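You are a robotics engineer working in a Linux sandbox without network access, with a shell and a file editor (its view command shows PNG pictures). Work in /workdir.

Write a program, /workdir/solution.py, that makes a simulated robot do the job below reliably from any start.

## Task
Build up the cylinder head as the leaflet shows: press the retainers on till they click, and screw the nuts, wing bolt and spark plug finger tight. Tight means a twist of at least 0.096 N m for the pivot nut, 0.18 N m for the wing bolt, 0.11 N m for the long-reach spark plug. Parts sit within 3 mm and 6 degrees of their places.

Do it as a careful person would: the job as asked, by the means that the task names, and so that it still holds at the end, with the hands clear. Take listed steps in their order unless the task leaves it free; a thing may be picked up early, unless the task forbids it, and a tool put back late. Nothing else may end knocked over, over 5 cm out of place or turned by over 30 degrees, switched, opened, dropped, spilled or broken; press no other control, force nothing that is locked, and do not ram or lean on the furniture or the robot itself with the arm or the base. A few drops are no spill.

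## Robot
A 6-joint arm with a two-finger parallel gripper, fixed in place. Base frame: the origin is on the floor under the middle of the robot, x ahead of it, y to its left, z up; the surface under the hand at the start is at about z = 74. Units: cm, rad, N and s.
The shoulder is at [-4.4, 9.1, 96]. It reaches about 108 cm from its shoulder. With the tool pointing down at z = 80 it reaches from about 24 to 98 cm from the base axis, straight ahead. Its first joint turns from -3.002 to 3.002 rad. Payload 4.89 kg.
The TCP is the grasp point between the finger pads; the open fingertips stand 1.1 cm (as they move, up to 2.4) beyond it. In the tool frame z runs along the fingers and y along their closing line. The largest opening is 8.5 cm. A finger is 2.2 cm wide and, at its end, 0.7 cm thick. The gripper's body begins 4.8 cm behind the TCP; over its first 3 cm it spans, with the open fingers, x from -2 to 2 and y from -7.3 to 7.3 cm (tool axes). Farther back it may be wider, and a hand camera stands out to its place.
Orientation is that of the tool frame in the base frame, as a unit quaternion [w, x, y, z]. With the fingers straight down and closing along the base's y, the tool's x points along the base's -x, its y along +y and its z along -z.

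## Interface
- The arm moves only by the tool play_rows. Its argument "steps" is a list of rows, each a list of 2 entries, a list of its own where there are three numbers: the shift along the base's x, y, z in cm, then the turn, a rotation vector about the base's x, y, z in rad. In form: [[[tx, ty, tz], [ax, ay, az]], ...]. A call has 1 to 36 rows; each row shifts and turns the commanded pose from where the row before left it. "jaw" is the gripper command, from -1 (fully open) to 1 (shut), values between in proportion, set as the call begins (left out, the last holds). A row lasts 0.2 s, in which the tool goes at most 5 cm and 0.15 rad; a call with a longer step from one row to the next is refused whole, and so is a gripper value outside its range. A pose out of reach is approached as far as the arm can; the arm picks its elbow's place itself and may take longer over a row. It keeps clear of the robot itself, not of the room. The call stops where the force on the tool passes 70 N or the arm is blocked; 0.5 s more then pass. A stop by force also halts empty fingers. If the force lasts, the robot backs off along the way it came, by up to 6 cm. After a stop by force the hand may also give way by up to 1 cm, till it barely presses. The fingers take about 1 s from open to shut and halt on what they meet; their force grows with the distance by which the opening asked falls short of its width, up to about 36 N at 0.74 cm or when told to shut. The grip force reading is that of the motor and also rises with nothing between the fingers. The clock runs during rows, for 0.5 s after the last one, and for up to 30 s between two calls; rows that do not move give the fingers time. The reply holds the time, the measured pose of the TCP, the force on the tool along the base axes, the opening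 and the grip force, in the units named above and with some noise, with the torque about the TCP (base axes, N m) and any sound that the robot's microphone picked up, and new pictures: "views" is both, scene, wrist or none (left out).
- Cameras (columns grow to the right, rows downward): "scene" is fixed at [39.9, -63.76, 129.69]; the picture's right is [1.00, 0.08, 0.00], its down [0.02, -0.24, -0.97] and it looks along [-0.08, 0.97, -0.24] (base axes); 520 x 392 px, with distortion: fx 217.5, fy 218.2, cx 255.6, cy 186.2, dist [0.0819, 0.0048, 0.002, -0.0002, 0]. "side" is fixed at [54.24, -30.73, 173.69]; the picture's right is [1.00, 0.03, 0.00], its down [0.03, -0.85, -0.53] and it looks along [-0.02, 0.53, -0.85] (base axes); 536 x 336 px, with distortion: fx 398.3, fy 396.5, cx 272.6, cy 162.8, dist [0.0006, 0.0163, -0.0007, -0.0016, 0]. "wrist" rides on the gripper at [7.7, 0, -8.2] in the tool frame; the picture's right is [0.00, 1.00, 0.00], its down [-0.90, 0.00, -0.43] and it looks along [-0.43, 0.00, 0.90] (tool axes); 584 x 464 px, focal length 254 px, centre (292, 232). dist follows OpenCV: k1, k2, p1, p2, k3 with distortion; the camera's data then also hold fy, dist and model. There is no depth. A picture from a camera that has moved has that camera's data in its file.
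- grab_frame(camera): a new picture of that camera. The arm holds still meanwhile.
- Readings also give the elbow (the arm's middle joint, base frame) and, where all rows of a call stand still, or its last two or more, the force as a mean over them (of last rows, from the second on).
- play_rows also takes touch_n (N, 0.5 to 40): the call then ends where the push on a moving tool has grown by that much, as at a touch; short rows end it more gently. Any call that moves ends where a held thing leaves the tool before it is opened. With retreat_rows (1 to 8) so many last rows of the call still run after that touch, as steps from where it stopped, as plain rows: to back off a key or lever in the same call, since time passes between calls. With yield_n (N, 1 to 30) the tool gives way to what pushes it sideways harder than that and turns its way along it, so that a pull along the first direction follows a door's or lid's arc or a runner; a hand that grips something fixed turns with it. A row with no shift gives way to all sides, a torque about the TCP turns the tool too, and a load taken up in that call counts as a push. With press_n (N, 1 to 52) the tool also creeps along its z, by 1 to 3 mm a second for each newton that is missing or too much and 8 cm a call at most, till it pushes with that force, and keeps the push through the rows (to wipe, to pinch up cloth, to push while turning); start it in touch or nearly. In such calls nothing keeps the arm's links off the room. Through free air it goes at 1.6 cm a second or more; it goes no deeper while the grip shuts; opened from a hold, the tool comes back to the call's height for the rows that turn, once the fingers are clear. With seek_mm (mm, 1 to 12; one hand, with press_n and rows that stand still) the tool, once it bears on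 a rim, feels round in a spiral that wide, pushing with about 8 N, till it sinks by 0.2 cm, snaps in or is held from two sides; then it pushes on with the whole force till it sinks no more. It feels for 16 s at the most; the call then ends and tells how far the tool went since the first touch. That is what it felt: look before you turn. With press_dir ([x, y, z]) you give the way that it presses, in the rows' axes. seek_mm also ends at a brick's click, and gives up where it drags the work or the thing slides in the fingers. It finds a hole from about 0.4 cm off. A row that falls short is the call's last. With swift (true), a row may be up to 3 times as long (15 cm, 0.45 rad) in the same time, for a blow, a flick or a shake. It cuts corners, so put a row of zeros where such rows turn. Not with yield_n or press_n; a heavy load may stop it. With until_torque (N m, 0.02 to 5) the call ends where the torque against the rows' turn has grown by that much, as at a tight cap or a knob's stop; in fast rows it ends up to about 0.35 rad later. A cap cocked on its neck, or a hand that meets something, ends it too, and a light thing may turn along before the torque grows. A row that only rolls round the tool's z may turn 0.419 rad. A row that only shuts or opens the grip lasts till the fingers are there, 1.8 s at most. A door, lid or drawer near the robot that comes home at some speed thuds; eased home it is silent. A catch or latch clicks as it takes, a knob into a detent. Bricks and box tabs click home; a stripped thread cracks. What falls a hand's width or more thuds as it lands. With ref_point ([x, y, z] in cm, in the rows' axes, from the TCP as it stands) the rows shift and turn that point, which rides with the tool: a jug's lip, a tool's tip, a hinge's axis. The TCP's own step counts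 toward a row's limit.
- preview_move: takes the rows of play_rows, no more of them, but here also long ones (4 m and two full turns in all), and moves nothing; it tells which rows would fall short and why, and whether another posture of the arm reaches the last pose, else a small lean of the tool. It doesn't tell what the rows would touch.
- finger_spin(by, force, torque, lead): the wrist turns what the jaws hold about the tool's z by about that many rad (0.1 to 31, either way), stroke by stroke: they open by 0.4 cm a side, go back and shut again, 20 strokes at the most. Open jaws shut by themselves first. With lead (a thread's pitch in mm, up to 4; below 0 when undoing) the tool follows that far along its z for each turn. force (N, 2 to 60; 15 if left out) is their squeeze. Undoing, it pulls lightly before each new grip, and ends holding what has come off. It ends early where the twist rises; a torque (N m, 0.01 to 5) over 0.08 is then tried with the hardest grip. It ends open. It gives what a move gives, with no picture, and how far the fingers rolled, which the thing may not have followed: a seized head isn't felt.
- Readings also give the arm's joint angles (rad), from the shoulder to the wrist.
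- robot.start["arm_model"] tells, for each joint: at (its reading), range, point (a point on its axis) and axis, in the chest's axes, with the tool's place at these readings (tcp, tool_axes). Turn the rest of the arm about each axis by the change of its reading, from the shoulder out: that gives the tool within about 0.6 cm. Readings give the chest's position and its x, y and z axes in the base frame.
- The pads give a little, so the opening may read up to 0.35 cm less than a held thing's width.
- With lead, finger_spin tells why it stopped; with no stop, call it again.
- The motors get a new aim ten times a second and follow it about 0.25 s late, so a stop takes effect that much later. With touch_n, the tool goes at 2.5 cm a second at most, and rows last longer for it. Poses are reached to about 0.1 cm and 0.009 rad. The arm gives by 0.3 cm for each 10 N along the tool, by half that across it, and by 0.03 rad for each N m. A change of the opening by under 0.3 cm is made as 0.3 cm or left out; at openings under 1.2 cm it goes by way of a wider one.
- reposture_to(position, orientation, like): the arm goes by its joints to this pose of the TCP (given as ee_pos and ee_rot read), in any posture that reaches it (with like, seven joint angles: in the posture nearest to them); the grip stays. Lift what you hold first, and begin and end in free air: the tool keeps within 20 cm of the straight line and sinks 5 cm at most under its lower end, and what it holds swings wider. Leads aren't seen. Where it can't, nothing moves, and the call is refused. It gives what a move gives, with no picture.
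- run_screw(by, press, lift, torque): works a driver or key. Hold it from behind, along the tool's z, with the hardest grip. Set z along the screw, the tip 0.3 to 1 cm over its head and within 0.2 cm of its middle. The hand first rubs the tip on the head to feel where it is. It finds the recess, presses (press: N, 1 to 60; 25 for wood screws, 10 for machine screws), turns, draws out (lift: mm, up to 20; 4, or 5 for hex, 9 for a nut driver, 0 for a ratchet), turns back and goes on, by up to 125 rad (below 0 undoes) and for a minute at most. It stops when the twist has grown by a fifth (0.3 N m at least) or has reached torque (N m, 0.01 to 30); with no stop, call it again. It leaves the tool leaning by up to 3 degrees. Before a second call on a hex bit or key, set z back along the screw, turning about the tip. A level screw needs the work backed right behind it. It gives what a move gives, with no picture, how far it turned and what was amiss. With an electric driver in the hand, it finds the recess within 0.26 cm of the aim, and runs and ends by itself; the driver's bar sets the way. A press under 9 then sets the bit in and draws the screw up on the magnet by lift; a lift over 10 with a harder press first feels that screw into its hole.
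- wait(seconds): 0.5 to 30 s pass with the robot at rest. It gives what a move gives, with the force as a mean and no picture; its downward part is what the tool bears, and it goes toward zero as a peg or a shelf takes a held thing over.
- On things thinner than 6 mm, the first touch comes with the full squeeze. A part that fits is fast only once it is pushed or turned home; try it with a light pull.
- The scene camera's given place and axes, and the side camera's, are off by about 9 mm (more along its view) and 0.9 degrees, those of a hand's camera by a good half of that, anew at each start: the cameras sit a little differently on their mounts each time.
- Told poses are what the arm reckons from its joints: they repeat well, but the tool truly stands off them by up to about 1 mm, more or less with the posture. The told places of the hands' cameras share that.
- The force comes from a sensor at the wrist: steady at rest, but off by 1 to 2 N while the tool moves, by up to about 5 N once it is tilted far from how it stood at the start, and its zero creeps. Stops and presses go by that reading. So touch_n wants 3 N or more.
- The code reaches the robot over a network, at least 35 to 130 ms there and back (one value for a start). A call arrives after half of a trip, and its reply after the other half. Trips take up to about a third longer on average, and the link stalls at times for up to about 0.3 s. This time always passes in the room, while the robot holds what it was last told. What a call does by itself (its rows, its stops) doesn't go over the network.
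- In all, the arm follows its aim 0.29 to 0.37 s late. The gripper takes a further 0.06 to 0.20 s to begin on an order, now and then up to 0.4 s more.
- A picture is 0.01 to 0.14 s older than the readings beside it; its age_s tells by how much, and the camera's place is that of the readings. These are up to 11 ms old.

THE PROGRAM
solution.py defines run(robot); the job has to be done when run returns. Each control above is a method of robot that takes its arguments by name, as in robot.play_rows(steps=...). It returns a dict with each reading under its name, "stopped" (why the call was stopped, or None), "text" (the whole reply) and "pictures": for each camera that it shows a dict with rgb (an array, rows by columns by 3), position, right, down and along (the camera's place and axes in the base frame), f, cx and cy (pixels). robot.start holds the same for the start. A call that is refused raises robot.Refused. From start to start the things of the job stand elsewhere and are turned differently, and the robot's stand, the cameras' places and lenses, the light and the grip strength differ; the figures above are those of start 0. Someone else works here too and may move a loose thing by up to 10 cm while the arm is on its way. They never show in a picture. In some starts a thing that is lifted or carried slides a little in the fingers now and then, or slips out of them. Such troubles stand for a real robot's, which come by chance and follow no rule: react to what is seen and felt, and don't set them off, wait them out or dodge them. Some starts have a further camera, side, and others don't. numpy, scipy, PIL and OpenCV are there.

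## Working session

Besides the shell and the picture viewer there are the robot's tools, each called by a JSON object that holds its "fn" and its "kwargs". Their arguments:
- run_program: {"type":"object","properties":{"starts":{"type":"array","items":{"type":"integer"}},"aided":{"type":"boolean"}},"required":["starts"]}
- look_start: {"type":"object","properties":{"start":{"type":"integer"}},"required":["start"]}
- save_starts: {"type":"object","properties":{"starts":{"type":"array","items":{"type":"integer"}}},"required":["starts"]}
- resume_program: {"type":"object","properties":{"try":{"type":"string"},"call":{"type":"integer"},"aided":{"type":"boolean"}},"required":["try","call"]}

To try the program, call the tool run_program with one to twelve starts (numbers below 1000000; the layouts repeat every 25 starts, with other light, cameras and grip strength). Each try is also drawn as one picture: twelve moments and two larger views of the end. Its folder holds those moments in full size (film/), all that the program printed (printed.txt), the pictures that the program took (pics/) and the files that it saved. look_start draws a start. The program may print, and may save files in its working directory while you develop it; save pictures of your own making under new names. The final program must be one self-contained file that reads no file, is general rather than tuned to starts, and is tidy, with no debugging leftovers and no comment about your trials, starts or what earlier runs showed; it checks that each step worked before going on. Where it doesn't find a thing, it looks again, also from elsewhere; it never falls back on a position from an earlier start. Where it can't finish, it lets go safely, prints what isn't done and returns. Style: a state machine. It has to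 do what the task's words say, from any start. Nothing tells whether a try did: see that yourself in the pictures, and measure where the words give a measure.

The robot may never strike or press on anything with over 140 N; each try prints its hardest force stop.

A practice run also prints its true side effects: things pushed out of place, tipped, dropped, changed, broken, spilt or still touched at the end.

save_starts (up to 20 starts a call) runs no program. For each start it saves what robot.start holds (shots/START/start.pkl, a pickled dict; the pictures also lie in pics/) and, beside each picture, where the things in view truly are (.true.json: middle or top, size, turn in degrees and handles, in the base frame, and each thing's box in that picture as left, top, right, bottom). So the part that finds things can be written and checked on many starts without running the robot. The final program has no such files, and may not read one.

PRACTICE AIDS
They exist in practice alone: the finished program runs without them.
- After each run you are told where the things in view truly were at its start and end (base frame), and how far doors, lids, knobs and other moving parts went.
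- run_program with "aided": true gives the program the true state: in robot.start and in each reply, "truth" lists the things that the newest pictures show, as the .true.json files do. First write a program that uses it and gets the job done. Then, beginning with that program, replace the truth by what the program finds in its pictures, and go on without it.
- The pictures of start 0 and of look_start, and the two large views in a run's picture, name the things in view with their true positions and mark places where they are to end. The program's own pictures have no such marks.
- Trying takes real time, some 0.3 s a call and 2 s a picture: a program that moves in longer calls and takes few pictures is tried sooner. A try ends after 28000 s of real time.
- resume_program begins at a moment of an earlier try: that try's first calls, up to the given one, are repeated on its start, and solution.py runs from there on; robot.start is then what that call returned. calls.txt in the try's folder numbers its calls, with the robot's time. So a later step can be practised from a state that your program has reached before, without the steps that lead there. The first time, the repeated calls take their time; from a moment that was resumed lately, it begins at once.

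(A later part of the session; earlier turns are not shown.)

```bash
cd /workdir; cat src/60_job.py
```

```text
# ---------------------------------------------------------------------------------------------
# The job
# ---------------------------------------------------------------------------------------------

TABLE_GUESS = 74.0
ANY_WAY = 15 * DEG
STROKE_END = 2.7
# Where a part is tried, along the fingers' closing line and across it, till it finds its way in.
PROBES = [(0, 0), (0, 0.16), (0, -0.16), (0.14, 0), (-0.14, 0), (0, 0.33), (0, -0.33),
          (0.16, 0.2), (-0.16, -0.2), (0.16, -0.2), (-0.16, 0.2), (0, 0.5), (0, -0.5)]
MOST_SETBACKS = 16


class Step:
    """A part and its place on the head. Its foot clears everything at 'clear', has to find its way
    in at 'entry', comes to rest at 'rests' (or up to 'slack' higher) and is home at 'ends'."""

    def __init__(self, kind, at, clear, entry, rests, slack, ends, period=ANY_WAY):
        self.kind, self.at, self.period = kind, at, period
        self.clear, self.entry, self.rests, self.slack, self.ends = clear, entry, rests, slack, ends


STEPS = (
    [Step("spring", (VALVE_X, y), STUD_TOP, 13.5, 10.03, 2.0, 10.03) for y in SIDES]
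    + [Step("retainer", (VALVE_X, y), STUD_TOP, 13.5, 12.2, 0.7, 12.13) for y in SIDES]
    + [Step("rod", (SOCKET_X, y), STUD_TOP, 10.6, 3.45, 3.0, 3.45) for y in SIDES]
    + [Step("rocker", (0, y), STUD_TOP, STUD_TOP, 13.6, 1.2, 13.6, FULL) for y in SIDES]
    + [Step("nut", (0, y), STUD_TOP, STUD_TOP, 15.65, 0.5, 15.0) for y in SIDES]
    + [Step("gasket", (0, 0), 16.3, 11.0, 10.9, 0.5, 10.03, np.pi),
       Step("cover", (0, 0), 16.3, 10.9, 10.3, 0.28, 10.3, np.pi),
       Step("bolt", (0, 0), 18.4, 18.4, 11.4, 0.4, 10.75),
       Step("plug", PLUG_HOLE, 8.5, 8.5, 7.15, 0.6, 6.55)])
LARGE = ("head", "rack", "cover", "gasket")


class Wrench:
    """How the fingers turn a threaded part: their tips' height over the table, the part's width
    there, their opening between strokes, the turn of a stroke, the most strokes, the twist to end
    at, the turn after which they fit the part again, their tilt, and how far they follow the part
    down per stroke."""

    def __init__(self, tips, width, opening, stroke, strokes, twist, period=ANY_WAY, tilt=0.0, sink=0.0):
        self.tips, self.width, self.opening = tips, width, opening
        self.stroke, self.strokes, self.twist = stroke, strokes, twist
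        self.period, self.tilt, self.sink = period, tilt, sink


# The plug is run down by its insulator and tightened by its hexagon, which is close to the cover.
WRENCHES = {
    "nut": [Wrench(15.3, 1.7, 2.8, 300 * DEG, 13, 0.22, 60 * DEG)],
    "bolt": [Wrench(19.62, 0.4, 4.6, 180 * DEG, 19, 0.34, np.pi, sink=0.06)],
    "plug": [Wrench(12.75, 1.1, 2.1, 305 * DEG, 7, 0.07),
             Wrench(9.5, 2.1, 3.2, 56 * DEG, 6, 0.25, tilt=12 * DEG)],
}

# Where the camera looks down from, in the head's frame, and how the hand is turned there.
SURVEY_HEIGHT = 30.0
INSPECTION_HEIGHT = 26.0
OVERVIEW_HEIGHT = 44.0
ALL_ROUND = (-135, -45, 45, 135)
SURVEY_SPOTS = ([(x, y, 0) for x, row in ((-25, (15, -15, -40)), (-5, (-40, -15, 15)), (12, (15, -15, -40)))
                 for y in row]
                + [(10, -50, 90), (10, -28, 90), (10, -8, 90), (10, 18, -90),
                   (-15, 18, -90), (-15, -8, -90), (-15, -28, -90), (-15, -48, 90)])
HEAD_SPOTS = [(-14, -2, 0), (0, 14, -90), (13, 3, -135), (13, -7, 135), (0, -19, 90)]
OUTER_SPOTS = [(-45, 25, 0), (-45, -15, 0), (-45, -55, 0), (-10, -68, 45), (-10, 42, -45)]
WORK_AREA = ((-3, -15, 0), 52)


class State(enum.Enum):
    ORIENT = enum.auto()
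    SURVEY = enum.auto()
    CHOOSE = enum.auto()
    SEARCH = enum.auto()
    EXAMINE = enum.auto()
    LOOK = enum.auto()
    ALIGN = enum.auto()
    FETCH = enum.auto()
    PUT = enum.auto()
    FASTEN = enum.auto()
    CHECK = enum.auto()
    RECOVER = enum.auto()
    SET_DOWN = enum.auto()
    FINISH = enum.auto()
    DONE = enum.auto()


class Job:
    """The state machine. Each state is the method of its name, and gives the next state."""

    def __init__(self, robot):
        self.arm = Arm(robot)
        self.bench = Bench(TABLE_GUESS)
        self.planner = Planner(self.arm, self.bench)
        self.eyes = Eyes(self.arm, self.bench)
        self.steps = list(STEPS)
        self.views, self.bench_record, self.head_record = [], [], []
        self.part = self.grasp = self.place = self.held = self.lost = None
        self.fast = self.jolted = False
        self.setback, self.setbacks, self.fumbles = None, 0, 0
        self.resume = State.ORIENT

    def run(self):
        state = State.ORIENT
        while state is not State.DONE:
            try:
                state = getattr(self, state.name.lower())()
            except Setback as setback:
                self.setback, self.setbacks = setback, self.setbacks + 1
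                state = State.RECOVER if self.setbacks < MOST_SETBACKS + 3 else State.FINISH

    # ----- Moving and looking -----

    def travel(self, goal, opening=MAX_OPENING):
        self.arm.play(self.planner.route(goal, opening), rest=1, jaw=self.arm.jaw(opening))

    def carry(self, goal):
        load = apply(self.held, self.part.points())
        self.arm.play(self.planner.route(goal, self.arm.width, [self.part], load), rest=1)

    def look_from(self, pose, opening=MAX_OPENING):
        self.travel(pose, opening)
        return self.eyes.snap()

    def look_from_all(self, poses):
        """Views from those of the poses that there is a way to."""
        views = []
        for pose in poses:
            with contextlib.suppress(NoWay):
                views.append(self.look_from(pose))
        if not views:
            raise Setback("there is no room to look from")
        return views

    def over(self, part):
        """The point from where the camera sees a part well."""
        return np.r_[part.middle[:2], part.top + 15 + 0.8 * part.shape.radius]

    def tour(self, origin, spots):
        """Views from over those of the spots that the camera can get to."""
        yaw = azimuth(origin[:3, 0])
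        return self.look_from_all(
            self.planner.viewpoint(apply(origin, (x, y, SURVEY_HEIGHT)), yaw + turn * DEG) for x, y, turn in spots)

    def look_round(self, point, rolls):
        """Views with the hand straight over a point and the camera on several sides of it."""
        straight = self.arm.kinematics.solve([frame(hand(0), point)])[2][0]
        rolls = sorted(rolls, reverse=self.arm.roll > 0)
        return self.look_from_all(frame(hand(straight - roll * DEG), point) for roll in rolls)

    def circle(self, point, aside):
        """Views with the camera on several sides of a point, looking in."""
        yaws = azimuth(point) + np.array(sorted(ALL_ROUND, reverse=self.arm.roll < 0)) * DEG
        return self.look_from_all(self.planner.viewpoint(point - aside * heading(yaw), yaw) for yaw in yaws)

    def record(self, views):
        """The views, each with the things as they stand in it."""
        stock = [Thing(thing.kind, thing.pose) for thing in self.bench.things]
        return [(view, stock) for view in views]

    def missing(self):
        """The kinds of the things that the job needs and whose places are not known."""
        needed = collections.Counter([step.kind for step in STEPS] + ["head", "rack"])
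        return list((needed - collections.Counter(thing.kind for thing in self.bench.things)).elements())

    def take_stock(self, kinds, views, centre, half, fallen=True):
        """Adds to the bench those things of the kinds that the views show."""
        bench, eyes = self.bench, self.eyes
        eyes.find([kind for kind in kinds if kind in LARGE], views, centre, half, 0.35, fallen)
        if bench.all("gasket") and not bench.all("stand"):
            bench.things.append(Thing("stand", shifted(bench.all("gasket")[0].pose, -STAND_HEIGHT * UP)))
        for kind in SHAFTS:
            for place in self.rack_holes(kind):
                if kind in kinds and kind in self.missing():
                    eyes.find_at(Thing(kind, place.pose), views)
        small = [kind for kind in self.missing() if kind in kinds and kind not in LARGE]
        eyes.find(small, views, centre, half, 0.18, fallen)

    def feel_table(self):
        """Touches the table lightly, as pictures leave its height open by a centimetre or so.
        Two spots have to agree, for something may have been put down on one of them."""
        rises = []
        for spot in self.planner.free_spots(2.0, self.arm.pose[:3, 3]):
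            touching = frame(hand(azimuth(spot)), spot + fingertip(1.0) * UP)
            self.travel(shifted(touching, 7 * UP), 1.0)
            if self.arm.feel(shifted(touching, (min(rises, default=2.2) + 0.8) * UP), 0.4):
                self.arm.slide(APPROACH * UP)
                continue
            if self.arm.feel(shifted(touching, -3 * UP)):
                rises.append(self.arm.pose[2, 3] - touching[2, 3])
            self.arm.slide(APPROACH * UP)
            lowest = sorted(rises)[:2]
            if len(lowest) == 2 and lowest[1] - lowest[0] < 0.2:
                self.eyes.raise_bench(np.mean(lowest))
                return
        raise Setback("the table is not where the pictures show it")

    # ----- Places -----

    def seat(self):
        """The place of the present step's part."""
        step = self.steps[0]
        pose = self.bench.head.pose @ level(*step.at, step.rests)
        if step.kind == "bolt":
            pose[:2, 3] = apply(self.bench.all("cover")[0].pose, (0, 0, 8))[:2]
        return Place("seat", pose, step.period, step.clear - step.rests, step.entry - step.rests, step.slack)

    def rack_holes(self, kind):
        """The rack's free holes for a part of that kind."""
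        foot = 1.1 if kind == "plug" else 0.0
        poses = [rack.pose @ level(*at, foot) for rack in self.bench.all("rack") for at in RACK_HOLES.get(kind, ())]
        return [Place("rack", pose, ANY_WAY, 3 - foot, 3 - foot, 0.8) for pose in poses
                if all(gap(pose, other.pose) > 0.6 or not other.upright for other in self.bench.all(kind))]

    def plan(self):
        """Chooses a grasp, and where to bring the part with it: to its seat if that can be done,
        else into the rack or to a spot on the table from where it can."""
        planner, part = self.planner, self.part
        goals = [self.seat()] + ([] if part.upright else self.rack_holes(part.kind))
        found = planner.choose(part, planner.easy_grasps(part), goals)
        for least in (LEAST_ROOM, BRUSHING):
            grasps = [] if found else planner.grasps(part, False, least)
            found = (found or planner.choose_rest(part, grasps, goals)
                     or planner.choose(part, planner.grasps(part, True, least), goals)
                     or planner.choose_rest(part, grasps, goals, righting=False))
        if found is None:
            raise Setback(f"the {NAMES[part.kind]} cannot be taken where it is")
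        self.grasp, self.place = found

    # ----- States -----

    def orient(self):
        """Looks over the bench from high up till it has found the head and the leaflet behind it."""
        arm, bench, eyes = self.arm, self.bench, self.eyes
        first, height = azimuth(arm.pose[:3, 3]), max(arm.pose[2, 3], TABLE_GUESS + 38)
        further = sorted(np.arange(-60, 61, 30) * DEG, key=lambda bearing: abs(bearing - first))
        self.views = [eyes.snap()]
        for bearing in [first] + further[1:]:
            side = -DEG if bearing > 0 else DEG
            self.views += [self.look_from(frame(hand(bearing + side * yaw),
                                                radius * heading(bearing + side * aside) + height * UP))
                           for radius, aside, yaw in ((55, 0, 0), (70, 10, 60))]
            bench.things = []
            bench.table = calibrate(eyes.camera, self.views) or TABLE_GUESS
            if (eyes.find(["head"], self.views, 65 * heading(bearing), 50, 0.4)
                    and eyes.find(["leaflet"], self.views, bench.head.middle, 60, 0.7)):
                head, leaflet = bench.things
                head.pose = max((head.pose @ level(0, 0, 0, k * np.pi / 2) for k in range(4)),
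                                key=lambda pose: pose[:3, 0] @ leaflet.pose[:3, 0])
                return State.SURVEY
        raise Setback("the cylinder head was not found")

    def survey(self):
        """Looks at the whole work area, learns how the camera sits, and finds all things."""
        bench, eyes = self.bench, self.eyes
        head, leaflet = bench.things
        views = self.tour(head.pose, SURVEY_SPOTS)
        close = self.look_round(apply(head.pose, (0, 0, STUD_TOP + 6)), ALL_ROUND)
        table = calibrate(eyes.camera, self.views + views + close) or bench.table
        leaflet.pose, bench.table = shifted(leaflet.pose, (table - bench.table) * UP), table
        eyes.settle(leaflet, eyes.best_views(leaflet, self.views + views), 1.0)
        self.views, bench.things = [], [leaflet]
        self.take_stock(self.missing(), views + close, apply(head.pose, WORK_AREA[0]), WORK_AREA[1], False)
        if not bench.all("head"):
            raise Setback("the cylinder head was not found")
        eyes.settle(bench.head, close, 0.1)
        bench.outline_area()
        self.feel_table()
        self.bench_record = self.record(views)
        self.head_record = self.record(self.look_round(apply(head.pose, INSPECTION_HEIGHT * UP), ALL_ROUND))
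        self.resume, self.setbacks = State.CHOOSE, 0
        return State.SEARCH if self.missing() else State.CHOOSE

    def choose(self):
        """Takes the nearest part for the leaflet's next step."""
        self.resume = State.CHOOSE
        if not self.steps or self.setbacks >= MOST_SETBACKS:
            return State.FINISH
        parts = self.bench.loose(self.steps[0].kind)
        if not parts or self.lost is not None:
            return State.SEARCH
        if self.part not in parts:
            self.part = min(parts, key=lambda part: gap(part.pose, self.bench.head.pose))
        return State.LOOK

    def search(self):
        """Looks over the work area for what is missing. A lost part may lie on anything, so for it
        earlier pictures are taken again to see what has changed; the cover shows by its colour."""
        bench, eyes, kind = self.bench, self.eyes, self.steps[0].kind
        centre, half = apply(bench.head.pose, WORK_AREA[0]), WORK_AREA[1]
        spot, record, self.resume = self.lost, self.bench_record + self.head_record, State.CHOOSE
        if spot is None:
            spots = SURVEY_SPOTS + HEAD_SPOTS + OUTER_SPOTS * (self.setbacks > 1)
            views = self.tour(bench.head.pose @ level(*(3 * heading(2.4 * self.setbacks))), spots)
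            half += 18 * (self.setbacks > 1)
        else:
            views = self.look_from_all(before.tool for before, _ in record
                                       if self.planner.clearance([before.tool], MAX_OPENING)[0] > 1)
        eyes.review(views)
        known, self.lost = bench.all(kind), None
< truncated lines 303-330 >
...          self.bench.mirages.append(point)
            return self.lose(point)
        self.views = views
        return State.FETCH

    def lose(self, point):
        """Gives up the part's place. Till it is found the hand keeps well above the head, where it may lie."""
        bench, part = self.bench, self.part
        bench.things.remove(part)
        if np.hypot(*(point - bench.head.middle)[:2]) < 12 + part.shape.radius:
            cover = Shape([prism(oblong(6, 6.5), 0, STUD_TOP + 1.3 * part.shape.radius)])
            bench.unseen, self.jolted = [Thing("unseen", bench.head.pose, cover)], True
        self.setback, self.setbacks = Setback(f"the {NAMES[part.kind]} is lost"), self.setbacks + 1
        self.part, self.held, self.lost = None, None, point
        return State.SEARCH if self.setbacks < MOST_SETBACKS else State.FINISH

    def look(self):
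        """Looks from above whether the part is still where it was."""
        part = self.part
        yaw, aside = azimuth(part.middle), 12 if part.upright and part.kind in SHAFTS else 0
        self.views = [self.look_from(self.planner.viewpoint(self.over(part) - aside * heading(yaw), yaw))]
        return State.FETCH if self.eyes.confirm(part, self.views) else self.lose(part.middle)

    def align(self):
        """A falling part may have knocked a rocker round. Before the cover hides it, the fingers
        close on its cup end to turn it back."""
        arm, bench = self.arm, self.bench
        self.jolted, self.resume = False, State.LOOK
        views = self.look_round(apply(bench.head.pose, INSPECTION_HEIGHT * UP), ALL_ROUND)
        for rocker in bench.all("rocker"):
            goal = rocker.pose
            seen = self.eyes.inspect(rocker, views, [goal @ level(0, 0, 0, turn * DEG) for turn in (0, -7, 7)])
            turn, rocker.pose = rotvec(rocker.pose[:3, :3] @ goal[:3, :3].T)[2], goal
            if seen > 0.35 and abs(turn) > 3 * DEG:
                poses = [frame(hand(azimuth(side * goal[:3, 0])), apply(goal, (SOCKET_X, 0, 0.6 + fingertip(1.5))))
                         for side in (1, -1)]
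                pose = poses[abs(arm.kinematics.solve(poses)[2]).argmin()]
                self.travel(shifted(pose, APPROACH * UP), 3.2)
                if not (arm.feel(shifted(pose, UP), 0.4) or arm.feel(pose, 0.15)):
                    arm.set_jaws(0)
                self.jolted = self.setbacks < MOST_SETBACKS / 2
                raise Setback("a rocker arm stands askew")
        return State.LOOK

    def fetch(self):
        """Looks at the part from close by till the hand stands right for it, grips it and lifts it."""
        arm, part, self.resume = self.arm, self.part, State.EXAMINE
        self.bench.unseen = []
        if self.jolted and part.kind == "cover" and part.upright and not part.askew:
            return State.ALIGN
        for looks in itertools.count():
            self.plan()
            ready = shifted(self.grasp.pose, APPROACH * UP)
            if looks == 3 or looks and len(line(arm.pose, ready, 0.7)) <= 2:
                break
            self.views.append(self.look_from(ready, self.grasp.opening))
            if not self.eyes.confirm(part, self.views):
                raise Setback(f"the {NAMES[part.kind]} is not as it seemed")
        grasp = self.grasp
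        self.travel(ready, grasp.opening)
        if arm.feel(shifted(grasp.pose, UP), 0.4) or arm.feel(grasp.pose, 0.15):
            if arm.pose[2, 3] > grasp.pose[2, 3] + max(0.25, grasp.depth - 0.45):
                raise Setback(f"the fingers met something beside the {NAMES[part.kind]}")
            arm.slide(0.12 * UP)
        arm.set_jaws(0)
        if not max(0.2, grasp.hold.width - 0.4) < arm.width < grasp.hold.width + 0.3:
            raise Setback(f"the fingers did not close on the {NAMES[part.kind]}")
        self.held, self.fumbles = grasp.centred(inverse(arm.pose) @ part.pose), 0
        if arm.slide(4 * UP, 0.5, touch_n=15):
            self.held = None
            raise Setback(f"the {NAMES[part.kind]} is caught")
        return State.PUT if self.planner.placements(part, grasp, self.held, self.place, 0.0) else State.SET_DOWN

    def put(self):
        """Carries the part over its place, lowers it in, and lets go unless it is to be turned."""
        arm, part, place = self.arm, self.part, self.place
        pose = self.planner.placements(part, self.grasp, self.held, place, -np.inf)[0]
        self.carry(shifted(pose, (place.clear + HOVER) * UP) @ inverse(self.held))
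        arm.sounds = []
        self.insert(pose)
        part.pose = shifted(pose, -LET_GO * UP) if place.name == "table" else pose
        if place.name == "seat" and part.kind in ("nut", "plug") and self.grasp.hold.fits == "upright":
            self.start_thread()
        self.held, self.setback, part.askew = None, None, False
        arm.set_jaws(self.grasp.release)
        arm.slide(-RETREAT * arm.pose[:3, 2], 0.7)
        self.setbacks += place.name == "table"
        if self.setbacks >= MOST_SETBACKS:
            return State.FINISH
        return {"seat": State.FASTEN, "rack": State.LOOK, "table": State.EXAMINE}[place.name]

    def insert(self, pose):
        """Lowers the held part to the pose; where it meets a rim, tries again a little aside."""
        arm, height = self.arm, self.place.entry
        self.held = self.eyes.in_hand(self.part, self.held, self.grasp.hold, isinstance(self.setback, Missed))
        axes = rot(azimuth(arm.pose[:3, 1]) * UP)
        for along, across in PROBES:
            tool = shifted(pose, axes @ (along, across, 0)) @ inverse(self.held)
            if not any(arm.feel(shifted(tool, (height + rise) * UP), rise / 2 + 0.05) for rise in (0.7, 0.3)):
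                arm.feel(shifted(tool, -0.6 * UP), force=TOUCH if self.place.name == "table" else FIRM_TOUCH)
            if arm.width < 0.15:
                raise Slip("the part slipped out of the fingers")
            height = (arm.pose @ self.held)[2, 3] - pose[2, 3]
            if height < self.place.slack:
                return
            arm.slide(0.9 * UP, 0.3)
        raise Missed(f"the {NAMES[self.part.kind]} did not go into its place")

    def start_thread(self):
        """Turns the held part back and then on, under a light push, till a pull no longer lifts it."""
        arm = self.arm
        for _ in range(3):
            yaw = azimuth(arm.pose[:3, 0])
            for end in (-STROKE_END, STROKE_END):
                arm.turn(end - arm.roll, arm.pose[:3, 3], 0.3, press_n=TOUCH)
            self.part.pose = self.part.pose @ level(0, 0, 0, azimuth(arm.pose[:3, 0]) - yaw)
            if arm.feel(shifted(arm.pose, 0.9 * UP)):
                return
            arm.feel(shifted(arm.pose, -1.4 * UP))
        raise Missed(f"the {NAMES[self.part.kind]} does not take its thread")

    def fasten(self):
        """Presses a retainer home, or screws a threaded part down."""
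        self.resume, self.fast = State.CHECK, False
        if self.part.kind == "retainer":
            self.fast = self.press()
        elif self.part.kind in WRENCHES:
            for wrench in WRENCHES[self.part.kind]:
                tight = self.screw(wrench)
            self.fast = tight
        else:
            self.fast = True
        return State.CHECK

    def press(self):
        """Pushes the retainer down its stem with the fingertips. Tells whether it clicked."""
        arm = self.arm
        top = self.part.pose[:3, 3] + 1.07 * UP
        touching = frame(hand(tilt_and_yaw(arm.pose)[1]), top + fingertip(1.1) * UP)
        arm.set_jaws(1.1)
        arm.go(shifted(touching, 1.2 * UP))
        unloaded = arm.force[2]
        arm.feel(shifted(touching, -0.5 * UP))
        while (not arm.heard("snap") and abs(arm.force[2] - unloaded) < 52
               and arm.pose[2, 3] > touching[2, 3] - 0.8):
            arm.slide(-0.25 * UP, 0.13, rest=2)
        arm.slide(6 * UP, 0.7)
        return arm.heard("snap")

    def wrench_pose(self, wrench):
        """The tool pose at which a stroke begins."""
        pose = self.part.pose
        tips = np.r_[pose[:2, 3], self.bench.table + wrench.tips]
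        if wrench.tilt:
            rotation = hand(azimuth(self.bench.head.pose[:3, 1]) + wrench.stroke / 2, -wrench.tilt)
            return frame(rotation, tips + 0.55 * UP - 1.9 * rotation[:, 2])
        origin = tips + fingertip(2.0) * UP
        yaws = azimuth(pose[:3, 0]) + np.arange(0, FULL, wrench.period)
        poses = [frame(hand(yaw), origin) for yaw in yaws]
        rolls = self.arm.kinematics.solve(poses)[2]
        return poses[np.argmin(abs(rolls - (STROKE_END - wrench.stroke)) + 9 * (abs(rolls) > STROKE_END))]

    def screw(self, wrench):
        """Turns the part in strokes. Tells whether it took the wrench's twist."""
        arm, name = self.arm, NAMES[self.part.kind]
        last = self.wrench_pose(wrench)
        rise = max(0, self.part.pose[2, 3] - self.bench.table - self.steps[0].ends) if wrench.sink else 0
        start = shifted(last, rise * UP)
        self.travel(shifted(start, 6 * UP), wrench.opening)
        if arm.feel(shifted(start, UP), 0.3) or arm.feel(start, 0.2):
            raise Setback(f"the fingers did not get round the {name}")
        unloaded = arm.twist(4)
        tight = False
        for _ in range(wrench.strokes):
            arm.set_jaws(0)
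            if arm.width < 0.6 * wrench.width:
                raise Setback(f"the {name} is not on its thread")
            tight = self.wind(wrench, wrench.stroke if wrench.tilt else STROKE_END - arm.roll, unloaded)
            arm.set_jaws(wrench.opening)
            if tight:
                break
            rise = max(0, rise - wrench.sink)
            start = shifted(last, rise * UP)
            arm.turn(-wrench.stroke, self.pivot(wrench), 0.14 if wrench.tilt else 0.4)
            arm.go(start if wrench.tilt else frame(hand(tilt_and_yaw(arm.pose)[1]), start[:3, 3]))
        arm.slide(6 * UP, 0.8)
        return tight

    def pivot(self, wrench):
        return self.part.pose[:3, 3] if wrench.tilt else self.arm.pose[:3, 3]

    def wind(self, wrench, angle, unloaded):
        """One stroke: quickly till the part resists, then bit by bit. Tells whether it is tight."""
        arm, end, careful, twist = self.arm, self.arm.roll + angle, 0, 0.0
        while end - arm.roll > 0.08:
            if not careful:
                step = 0.05 if wrench.tilt else 0.3
                careful = 6 * arm.turn(end - arm.roll, self.pivot(wrench), step, until_torque=0.06)
                continue
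            arm.turn(0.035 if twist > wrench.twist / 2 else 0.06, self.pivot(wrench), 0.1)
            before, twist = twist, arm.torque - unloaded
            if min(before, twist) > wrench.twist:
                return True
            careful -= twist < 0.05
        return False

    def check(self):
        """Looks whether the part sits where it should."""
        part, step, name = self.part, self.steps[0], NAMES[self.part.kind]
        goal = shifted(part.pose, (self.bench.table + step.ends - part.pose[2, 3]) * UP)
        point = np.r_[part.middle[:2], self.bench.table + INSPECTION_HEIGHT]
        views = self.look_round(point, (-90, 0) if part.kind == "plug" else ALL_ROUND)
        turns = (0, *TWINS.get(part.kind, ())) if part.kind in (*WRENCHES, "rocker") else (0,)
        starts = [goal @ level(0, 0, rise, turn * DEG) for turn in turns for rise in (0, 0.6)]
        if self.eyes.inspect(part, views, starts) < {"rod": 0.15, "plug": 0.25}.get(part.kind, 0.35):
            return self.lose(part.middle)
        offset = part.middle - apply(goal, part.shape.middle)
        turn = rotvec(part.pose[:3, :3] @ goal[:3, :3].T) * [1, 1, part.kind not in WRENCHES]
        in_line = np.hypot(*offset[:2]) < 0.3 and np.linalg.norm(turn) < min(3 + self.setbacks, 5) * DEG
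        if in_line and part.kind in (*WRENCHES, "retainer") and not (self.fast and offset[2] < 0.4):
            part.pose, self.resume = shifted(part.pose, -offset * [1, 1, 0]), State.FASTEN
            raise Setback(f"the {name} is not fast")
        if not in_line or offset[2] > (0.9 if part.kind == "rod" else 0.3):
            self.resume = State.CHOOSE
            raise Setback(f"the {name} does not sit right")
        if part.kind != "cover":
            part.pose = goal
        part.fitted, self.setbacks, self.bench.mirages = True, 0, []
        self.head_record = self.record(views)
        self.steps.pop(0)
        return State.CHOOSE

    def recover(self):
        """Gets the hand clear after a setback, and takes the step up again."""
        arm = self.arm
        if self.held is None:
            if self.resume is State.EXAMINE and self.grasp:
                self.part.failed_grasps.append(self.grasp.pose)
            arm.set_jaws(max(arm.opening, arm.width + 0.8))
            arm.go(self.planner.way_out(APPROACH), 0.7)
            return self.resume if self.setbacks < MOST_SETBACKS else State.FINISH
        pose = arm.pose @ self.held
        if isinstance(self.setback, Slip):
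            self.held = None
            if self.place.name == "seat" and gap(pose, self.place.pose) < 1.2:
                self.part.pose, self.fast, self.resume = self.place.pose, False, State.CHECK
            else:
                self.resume = self.lose(apply(pose, self.part.shape.middle))
            return State.RECOVER
        rise = self.place.pose[2, 3] + self.place.clear + HOVER - pose[2, 3]
        arm.go(self.planner.way_out(max(2.0, rise)), 0.5)
        self.fumbles += 1
        return State.PUT if self.fumbles == 1 and self.setbacks < MOST_SETBACKS else State.SET_DOWN

    def set_down(self):
        """Chooses a place for a held part that is to be taken afresh, if need be the one it came from."""
        part, planner = self.part, self.planner
        part.pose = self.arm.pose @ self.held
        former = Place("table", shifted(self.grasp.pose @ self.held, LET_GO * UP), FULL, 2.0, 0.6, 1.0)
        places = itertools.chain(self.rack_holes(part.kind), planner.rests(part), planner.rests(part, False))
        self.place = next((place for place in places if planner.fits(part, self.grasp, self.held, place)), former)
        return State.PUT

    def finish(self):
        """Lowers and lets go of a part that is still held, takes the hand clear, and tells what is not done."""
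        arm = self.arm
        if self.steps:
            print(f"Not done, as {self.setback}:", ", ".join(NAMES[step.kind] for step in self.steps))
        if self.held is not None:
            with contextlib.suppress(Setback):
                arm.feel(shifted(arm.pose, (self.bench.table - arm.pose[2, 3]) * UP), 0.3)
            with contextlib.suppress(Setback):
                arm.set_jaws(self.grasp.release)
        with contextlib.suppress(Setback):
            arm.go(self.planner.way_out(max(0, self.bench.table + 34 - arm.pose[2, 3])), 2.0)
        return State.DONE


def run(robot):
    Job(robot).run()
```

```bash
cd /workdir; cat src/40_planner.py
```

```text
# ---------------------------------------------------------------------------------------------
# Planning: clearance, routes, grasps and places
# ---------------------------------------------------------------------------------------------

ARM_RADIUS = 5.5
MIDDLE_REACH = 62.0
TRAVEL_MARGINS = (1.8, 1.0)
CARRY_HEIGHT = 4.3
DETOUR = 16.0
STEEPEST = 2.5
LEAST_ROOM = 0.2
BRUSHING = -0.35
APPROACH = 5.0
HOVER = 1.6
RETREAT = 3.5
LET_GO = 0.1
EASY = 2.5
SHALLOW = 0.35
# How the hand may stand to a part, in degrees. A slant is a lean over a lying part's top end, and
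# comes with how awkward it is.
LEANS = (0, 12, -12, 24, -24, 36, -36, 48, 54, 58)
ROLLS = (0, 12, -12, 22, -22, 32, -32)
SLANTS = {45: 0, 38: 0.5, 52: 0.5, 28: 2.6, 16: 3.5}


class Hold:
    """A way to take a part: a point between the pads and the closing line (None: any across its
    axis), both in the part's frame, the width there, how far the fingertips go past the point,
    their least height over the part's underside, the posture from which it is fitted so, and the
    end that the hand has to come from (1: the top, -1: the bottom, 0: either)."""

    def __init__(self, point, closing, width, depth=1.2, floor=0.15, fits=None, end=0):
        self.point, self.closing = np.array(point, float), closing
        self.width, self.depth, self.floor, self.fits, self.end = width, depth, floor, fits, end


HOLDS = {
    "spring": [Hold((0, 0, 1.8), None, 2.3, 0.75, fits="upright"), Hold((0, 0, 1.2), None, 2.3)],
    "retainer": [Hold((0, 0, 0.7), None, 2.35, 0.45, fits="upright"), Hold((0, 0, 0.6), None, 2.35)],
    "nut": [Hold((0, 0, 0.7), heading(turn * DEG), 1.7, 0.5, fits="upright") for turn in (30, 90, 150)]
           + [Hold((0, 0, z), None, 1.9) for z in (0.85, 0.6)],
    "rod": [Hold((0, 0, 9.7), None, 0.6, 1.0, fits="upright"),
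            Hold((0, 0, 8.8), None, 0.6, floor=0.05, fits="lying")]
           + [Hold((0, 0, z), None, 0.6, floor=0.05) for z in (5.25, 7, 3.5, 1.7, 0.4, 10)],
    "rocker": [Hold((0, 0, 0.8), (0, 1, 0), 1.9, 0.55, fits="upright"),
               Hold((0, 0, 0.9), (0, 1, 0), 1.9), Hold((0, 0, 0.9), (0, 0, 1), 0.9),
               Hold((0.05, 0, 0.95), (1, 0, 0), 6.35)],
    "gasket": [Hold((x, 0, 0.2), (1, 0, 0), 0.7, 0.3, -0.1, "upright") for x in (-5.03, 5.03)],
    "cover": [Hold((0, 0, 7.5), (1, 0, 0), 3.35, 0.65, fits="upright", end=1),
              Hold((0, 0, 7.5), (0, 1, 0), 4.6, 0.65, fits="upright", end=1),
              Hold((0, 0, 7.9), (1, 0, 0), 3.35, 0.4, end=1), Hold((0, 0, 7.9), (0, 1, 0), 4.6, 0.4, end=1)]
             + [Hold((x, y, 1.0), unit(np.array([x, y, 0])), 0.55, 1.0, end=-1)
                for x, y in ((5.1, 0), (-5.1, 0), (0, 5.5), (0, -5.5))],
    "bolt": [Hold((0, 0, 9.3), (1, 0, 0), 3.6, 0.8, fits="upright"),
             Hold((0, 0, 9.15), (1, 0, 0), 3.6, floor=0.1, fits="lying"),
             Hold((0, 0, 5.7), None, 0.6, floor=0.1, fits="lying"),
             Hold((0, 0, 6.4), None, 0.6, floor=0.1), Hold((0, 0, 4.0), None, 0.6, floor=0.1)],
    "plug": [Hold((0, 0, 6.6), None, 1.15, 1.0, fits="upright"), Hold((0, 0, 6.0), None, 1.2, fits="lying"),
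             Hold((0, 0, 5.5), None, 1.2), Hold((0, 0, 3.4), None, 2.3), Hold((0, 0, 0.7), None, 1.4),
             Hold((0, 0, 4.05), (0, 0, 1), 8.1)],
}


class Grasp:
    def __init__(self, pose, hold, opening, depth, cost):
        self.pose, self.hold, self.opening, self.depth, self.cost = pose, hold, opening, depth, cost

    @property
    def release(self):
        """The opening that lets go of the part."""
        return min(self.hold.width + 0.7, MAX_OPENING)

    def centred(self, held):
        """The part's pose in the tool frame once the pads have closed on it."""
        if self.hold.closing is None:
            turn = swing(held[:3, 2], unit(held[:3, 2] * [1, 0, 1]))
        else:
            closing = held[:3, :3] @ self.hold.closing
            turn = swing(closing, np.sign(closing * [0, 1, 0]))
        point = apply(held, self.hold.point)
        return shifted(turned(held, turn, point), point * [0, -1, 0])


class Place:
    """Where a part is put: its pose at rest, the turn about the vertical after which it fits as
    well, and how far above the pose it clears everything, has to find its way in, and may stop."""

    def __init__(self, name, pose, period, clear, entry, slack):
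        self.name, self.pose = name, pose
        self.clear, self.entry, self.slack = clear, entry, slack
        self.poses = [turned(pose, yaw * UP, pose[:3, 3]) for yaw in np.arange(0, FULL - 0.01, period)]


def straddles(part, pose, opening):
    """Whether the open hand, coming down to the pose, is clear of the part that it is to take."""
    balls = hand_balls(opening)
    return all((part.distance(apply(pose, balls[:, :3]) + rise * UP) - balls[:, 3]).min() > -0.12
               for rise in (0, APPROACH / 2, APPROACH))


class Planner:
    def __init__(self, arm, bench):
        self.arm, self.bench = arm, bench
        self.kinematics = arm.kinematics

    def clearance(self, poses, opening, skip=(), load=None):
        """For each tool pose the room round the robot and the points it carries (tool frame);
        far below zero if the arm does not reach it."""
        poses = np.asarray(poses).reshape(-1, 4, 4)
        balls = hand_balls(opening)
        if load is not None:
            balls = np.vstack([balls, np.c_[load, np.zeros(len(load))]])
        fine, _, _, links = self.kinematics.solve(poses)
        room = np.full(len(poses), -99.0)
        if fine.any():
            points = np.concatenate([apply_each(poses[fine], balls[:, :3]), links[fine]], 1)
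            radii = np.r_[balls[:, 3], np.full(links.shape[1], ARM_RADIUS)]
            over_table = points[..., 2] - self.bench.table + np.where(radii == 0, 0.6, 0)
            room[fine] = (np.minimum(self.bench.distance(points, skip), over_table) - radii).min(1)
        return room

    def room(self, poses, opening, skip, offsets, least=LEAST_ROOM):
        """For each tool pose the least room on the way to it, given as (rise, retreat) offsets."""
        room = np.full(len(poses), 99.0)
        for rise, retreat in offsets:
            alive = np.flatnonzero(room > least)
            if not len(alive):
                break
            way = [shifted(poses[k], rise * UP - retreat * poses[k][:3, 2]) for k in alive]
            room[alive] = np.minimum(room[alive], self.clearance(way, opening, skip))
        return room

    def sweep(self, a, b, track, step):
        """Poses from a to b over a track of points, with the wrist rolling the way that it can."""
        _, first, last, _ = self.kinematics.solve([a, b])
        (tilt_a, yaw_a), (tilt_b, yaw_b) = tilt_and_yaw(a), tilt_and_yaw(b)
        natural = (first[1] - first[0]) - (last[1] - last[0])
        turn, tilt = natural + wrap(yaw_b - yaw_a - natural), tilt_b - tilt_a
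        points = np.vstack([a[:3, 3], *track, b[:3, 3]])
        lengths = np.r_[0, np.cumsum(np.linalg.norm(np.diff(points, axis=0), axis=1) + 1e-6)]
        count = max(1, lengths[-1] / step, (abs(turn) + np.linalg.norm(tilt)) / 0.1)
        shares = np.linspace(0, 1, int(np.ceil(count)) + 1)
        points = np.transpose([np.interp(shares * lengths[-1], lengths, axis) for axis in points.T])
        bearings = np.arctan2(points[:, 1], points[:, 0]) - azimuth(points[0])
        yaws = yaw_a + bearings + shares * (turn - bearings[-1])
        return np.array([frame(rot(tilt_a + share * tilt) @ hand(yaw), point)
                         for share, yaw, point in zip(shares, yaws, points)])

    def tracks(self, a, b):
        """Tracks from a to b: straight, bent toward the robot, and round the head from all sides."""
        start, goal = a[:3, 3], b[:3, 3]
        yield []
        for pull in (8, 18):
            yield [end - pull * heading(azimuth(end)) for end in (start, goal)]
        for head in self.bench.all("head"):
            centre = np.r_[head.middle[:2], start[2]]
            first, radius = azimuth(start - centre), np.linalg.norm(start - centre)
            for bearing in azimuth(head.pose[:3, 0]) + np.arange(8) * np.pi / 4:
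                yield [centre + (radius + share * (DETOUR - radius)) * heading(first + share * wrap(bearing - first))
                       for share in np.linspace(0.2, 1, 5)]

    def drawn_in(self, poses):
        """The poses, drawn toward the middle of the arm's range as far as it takes to have them within reach."""
        poses = poses.copy()
        for _ in range(12):
            beyond = ~self.kinematics.solve(poses)[0]
            if not beyond.any():
                break
            spots = poses[beyond, :2, 3]
            poses[beyond, :2, 3] += 0.8 * unit(spots) * np.sign(MIDDLE_REACH - np.hypot(*spots.T))[:, None]
        return poses

    def raised(self, poses, margin, opening, skip, load):
        """The poses, lifted so far that they pass over all things; None if the arm can't do that."""
        blocked = np.arange(len(poses))
        for _ in range(30):
            poses = self.drawn_in(poses)
            room = self.clearance(poses[blocked], opening, skip, load)
            blocked = blocked[room < margin]
            if not len(blocked) or room.min() < -90:
                break
            poses[blocked, 2, 3] += 1.2
        if len(blocked):
            return None
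        heights = maximum_filter1d(poses[:, 2, 3], 3) if load is not None else poses[:, 2, 3]
        apart = np.linalg.norm(poses[:, None, :2, 3] - poses[:, :2, 3], axis=2)
        poses[:, 2, 3] = (heights - STEEPEST * np.maximum(apart - 2, 0)).max(1)
        poses = self.drawn_in(poses)
        return poses if self.clearance(poses, opening, skip, load).min() > margin / 2 else None

    def fall_risk(self, poses, load):
        """How much harm it would do if the load slipped somewhere on the way."""
        points = apply_each(poses, load)
        below = points.mean(1) * [1, 1, 0] + (self.bench.table + 5) * UP
        over_head = self.bench.head.distance(below) < np.ptp(load[:, :2], axis=0).min() / 2 + 1.5
        harm = 1 + 0.15 * (points[..., 2].min(1) - self.bench.table) + 8 * over_head
        return np.linalg.norm(np.diff(poses[:, :3, 3], axis=0), axis=1) @ harm[1:]

    def way_out(self, rise):
        """The pose so far above the arm's, or the nearest one to it that is well within reach."""
        above = shifted(self.arm.pose, rise * UP)
        changes = sorted(itertools.product(range(-15, 30), (0, -0.15, 0.15)), key=lambda k: abs(k[0]) + abs(k[1]))
        poses = [shifted(above @ level(0, 0, 0, turn), -pull * heading(azimuth(above[:3, 3])))
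                 for pull, turn in changes]
        return poses[self.kinematics.solve(poses)[0].argmax()]

    def route(self, goal, opening, skip=(), load=None):
        """Rows' poses from where the arm is to the goal. A load is carried low, and beside the head
        for as long as can be."""
        start = self.way_out(0)
        step = 4.0 if load is None else 2.5
        tight = np.minimum(LEAST_ROOM, self.clearance([start, goal], opening, skip, load) - 0.1).clip(-3)
        for margin in TRAVEL_MARGINS:
            ways = []
            for track in self.tracks(start, goal):
                poses = self.sweep(start, goal, track, step)
                if load is not None:
                    lowest = apply_each(poses, load)[..., 2].min(1)
                    poses[1:-1, 2, 3] += self.bench.table + CARRY_HEIGHT - lowest[1:-1]
                poses = self.raised(poses, margin, opening, skip, load)
                if poses is not None and all(
                        self.clearance(line(end, corner, 1.5), opening, skip, load).min() >= least
                        for end, corner, least in zip((start, goal), poses[[0, -1]], tight)):
                    ways.append(poses)
                    if load is None:
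                        break
            if ways:
                way = ways[0] if load is None else min(ways, key=lambda poses: self.fall_risk(poses, load))
                corners = [start, *way[:1].repeat(1 + (way[0, 2, 3] > start[2, 3]), 0), *way[1:]]
                corners += [way[-1], goal] if not np.allclose(way[-1], goal, atol=0.01) else []
                return [pose for a, b in zip(corners, corners[1:]) for pose in line(a, b, step + 0.5, 0.145)]
        raise NoWay("there is no free way for the arm")

    def viewpoint(self, point, yaw):
        """A tool pose with the camera at the point or as near to it as there is room, else the present one."""
        changes = itertools.product(range(-30, 49, 3), (0, 3, 7, 12), (0, 30, -30, 70, -70))
        for pull, rise, turn in sorted(changes, key=lambda k: max(k[0], -3 * k[0]) + k[1] + abs(k[2]) / 6):
            rotation = hand(yaw + turn * DEG)
            origin = point - rotation @ CAMERA_PLACE
            pose = frame(rotation, origin + rise * UP - pull * heading(azimuth(origin)))
            if self.clearance([pose], MAX_OPENING)[0] > 2.5:
                return pose
        return self.arm.pose

    def grasp_pose(self, part, hold, rotation, opening, deepest):
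        """The tool pose that has the hold's point between the pads, as deep as is allowed. A point
        that lies low is taken by the lower corners of a leaning hand's pads."""
        point = apply(part.pose, hold.point)
        across, closing, along = rotation.T
        sine, cosine = abs(across[2]), -along[2]
        floor = max(part.bottom + hold.floor, self.bench.table + 0.05)
        height = point[2] - floor - (opening / 2 + PAD_THICKNESS) * abs(closing[2])
        inset = PAD_HALF_WIDTH - 0.6 * min(sine / 0.7, 1) * (part.kind in SHAFTS)
        depth = min(deepest, (height - inset * sine) / cosine)
        if depth < 0.2 and sine > 0.1:
            depth = min(0.2, height / (sine + cosine))
            inset = min(inset, (height - depth * cosine) / sine)
        if depth < 0.13 or hold.end and hold.end * along @ part.pose[:3, 2] > -0.35:
            return None
        sideways = (PAD_HALF_WIDTH - inset) * np.sign(across[2])
        return frame(rotation, point + sideways * across - (fingertip(hold.width) - depth) * along)

    def hand_angles(self, part, hold, direct):
        """Yaws, leans and rolls of a hand that closes the way the hold asks, and how awkward each is."""
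        axis = part.pose[:3, 2]
        closing = np.zeros(3) if hold.closing is None else part.pose[:3, :3] @ hold.closing
        if direct and part.on_its_side:
            return [(azimuth(axis) + np.pi * behind, (-slant if behind else slant) * DEG, 0, awkward + behind)
                    for slant, awkward in SLANTS.items() for behind in (0, 1) if abs(closing[2]) < 0.12]
        if hold.closing is not None:
            slope = np.arcsin(0.999 * closing[2]) if abs(closing[2]) > 0.15 else 0.0
            ways = [(azimuth(closing) - side * 90 * DEG, side * slope) for side in (-1, 1)]
        elif abs(axis[2]) < 0.95:
            ways = [(azimuth(axis) + turn, roll * DEG) for turn in (0, np.pi) for roll in ROLLS]
        else:
            ways = [(yaw * DEG, 0.0) for yaw in range(0, 360, 15)]
        return [(yaw, lean * DEG, roll, (abs(lean) + 2 * abs(roll) / DEG) / 15)
                for yaw, roll in ways for lean in ((0,) if direct else LEANS) if abs(roll) < 50 * DEG]

    def grasp_options(self, part, direct, spares):
        """All grasps that suit the part's shape, whatever stands round it."""
        posture = "lying" if part.on_its_side else "upright" if part.upright else "upset"
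        for rank, hold in enumerate(HOLDS[part.kind]):
            if direct and hold.fits != posture:
                continue
            depths = {hold.depth, min(hold.depth, SHALLOW)} if part.askew else {hold.depth}
            for (*angles, awkward), spare, deepest in itertools.product(
                    self.hand_angles(part, hold, direct), spares, depths):
                opening = min(hold.width + spare, MAX_OPENING)
                pose = self.grasp_pose(part, hold, hand(*angles), opening, deepest)
                if pose is not None and (hold.end < 0 or straddles(part, pose, opening)):
                    depth = fingertip(hold.width) - apply(inverse(pose) @ part.pose, hold.point)[2]
                    awkward += EASY * part.askew if direct else 0.2 * rank + 15 * max(0, 0.3 - depth)
                    awkward += 3 * sum(len(line(pose, failed, 0.5)) < 3 for failed in part.failed_grasps)
                    awkward += (hold.fits not in (posture, None)) + (spare < 1) + (deepest < hold.depth)
                    yield Grasp(pose, hold, opening, depth, awkward)

    def grasps(self, part, direct, least=LEAST_ROOM):
        """The grasps that have room, best first. A direct one lets the part be fitted from it."""
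        options = list(self.grasp_options(part, direct, (1.6, 0.8) if least > 0 else (0.55,)))
        skip = [part] + (self.bench.all("stand") if part.kind == "gasket" else [])
        found = []
        for opening in {grasp.opening for grasp in options}:
            group = [grasp for grasp in options if grasp.opening == opening]
            poses = [grasp.pose for grasp in group]
            room = self.room(poses, opening, skip, [(0, 0), (1.5, 0), (3, 0), (APPROACH, 0)], least)
            for grasp, spare, roll in zip(group, room, self.kinematics.solve(poses)[2]):
                if spare > least:
                    grasp.cost += 4 * max(0, 0.7 - spare)
                    found.append((grasp.cost + 0.15 * abs(roll - self.arm.roll), grasp))
        return [grasp for _, grasp in sorted(found, key=lambda entry: entry[0])]

    def easy_grasps(self, part):
        return [grasp for grasp in self.grasps(part, True)[:12] if grasp.cost < EASY]

    def placements(self, part, grasp, held, place, least=LEAST_ROOM):
        """The poses of the part in the place that leave the hand room, the best first."""
        tools = [pose @ inverse(held) for pose in place.poses]
        way = [(0, 0), (0, RETREAT / 2), (0, RETREAT), (place.clear / 2, 0), (place.clear + HOVER, 0)]
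        room = self.room(tools, grasp.release, [part], way, least)
        cost = 4 * np.maximum(0, 0.8 - room) + 0.3 * abs(self.kinematics.solve(tools)[2])
        return [place.poses[k] for k in np.argsort(cost) if room[k] > least]

    def fits(self, part, grasp, held, place):
        """Whether the hand can put the part into the place from above."""
        return place.pose[2, :3] @ held[2, :3] < -0.15 and bool(self.placements(part, grasp, held, place))

    def choose(self, part, grasps, places):
        """The first of the places that one of the grasps can bring the part to, and that grasp."""
        for place in places:
            for grasp in grasps:
                if self.fits(part, grasp, inverse(grasp.pose) @ part.pose, place):
                    return grasp, place
        return None

    def free_spots(self, radius, near, skip=()):
        """Points on the table, in easy reach and among the things on it, with room round them."""
        grid = apply(self.bench.head.pose, [(x, y, 0) for x in range(-30, 16, 2) for y in range(-46, 25, 2)])
        grid = grid[[cv2.pointPolygonTest(self.bench.area, tuple(point[:2]), True) > 1 for point in grid]]
        grid[:, 2] = self.bench.table
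        room = self.bench.distance(grid + 0.5 * UP, skip, radius + 8) - radius
        strain = abs(np.hypot(*grid.T[:2]) - MIDDLE_REACH).clip(12)
        cost = np.linalg.norm(grid - near, axis=1) - 4 * room + 2 * strain
        spots = []
        for k in np.argsort(cost + 100 * (room < 2)):
            if room[k] > 0.3 and all(np.linalg.norm(grid[k] - spot) > 6 for spot in spots):
                spots.append(grid[k])
        return spots[:5]

    def rests(self, part, righting=True):
        """Places on the table for the part: as it lies, or a quarter turn nearer to upright."""
        if part.kind in SHAFTS:
            rolls = [np.sign(part.roll) * 90 * DEG] * (part.kind == "bolt") + [part.roll]
            rests = [lying(part.kind, roll) for roll in rolls]
        elif part.upside_down:
            rolls = (90, 270) if part.kind == "rocker" else (0, 90, 180, 270)
            rests = [lying(part.kind, roll * DEG) for roll in rolls] if righting else [overturned(part.kind)]
        else:
            rests = [lying(part.kind, part.roll) if part.on_its_side and not righting else STANDING]
        spots = self.free_spots(part.shape.radius, part.middle, [part])
        for spot, turn, rest in itertools.product(spots, range(0, 360, 30), rests):
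            centred = shifted(rest, -apply(rest, part.shape.middle) * [1, 1, 0])
            yaw = azimuth(self.bench.head.pose[:3, 0]) + turn * DEG
            yield Place("table", level(*(spot + LET_GO * UP), yaw) @ centred, FULL, 2.0, 0.6, 1.0)

    def choose_rest(self, part, grasps, goals, righting=True, tries=None):
        """A grasp and a place on the table from where the part can be brought to one of the goals,
        if need be by way of further such places."""
        former, tries = (part.pose, part.askew), tries or itertools.count()
        for place in self.rests(part, righting) if grasps else ():
            found = self.choose(part, grasps, [place])
            if found:
                part.pose, part.askew = shifted(place.pose, -LET_GO * UP), False
                if part.upright or part.kind in SHAFTS:
                    handy = self.choose(part, self.easy_grasps(part), goals)
                else:
                    handy = self.choose_rest(part, self.grasps(part, False), goals, tries=tries)
                part.pose, part.askew = former
                if handy or next(tries) > 130:
                    return handy and found
        return None
```

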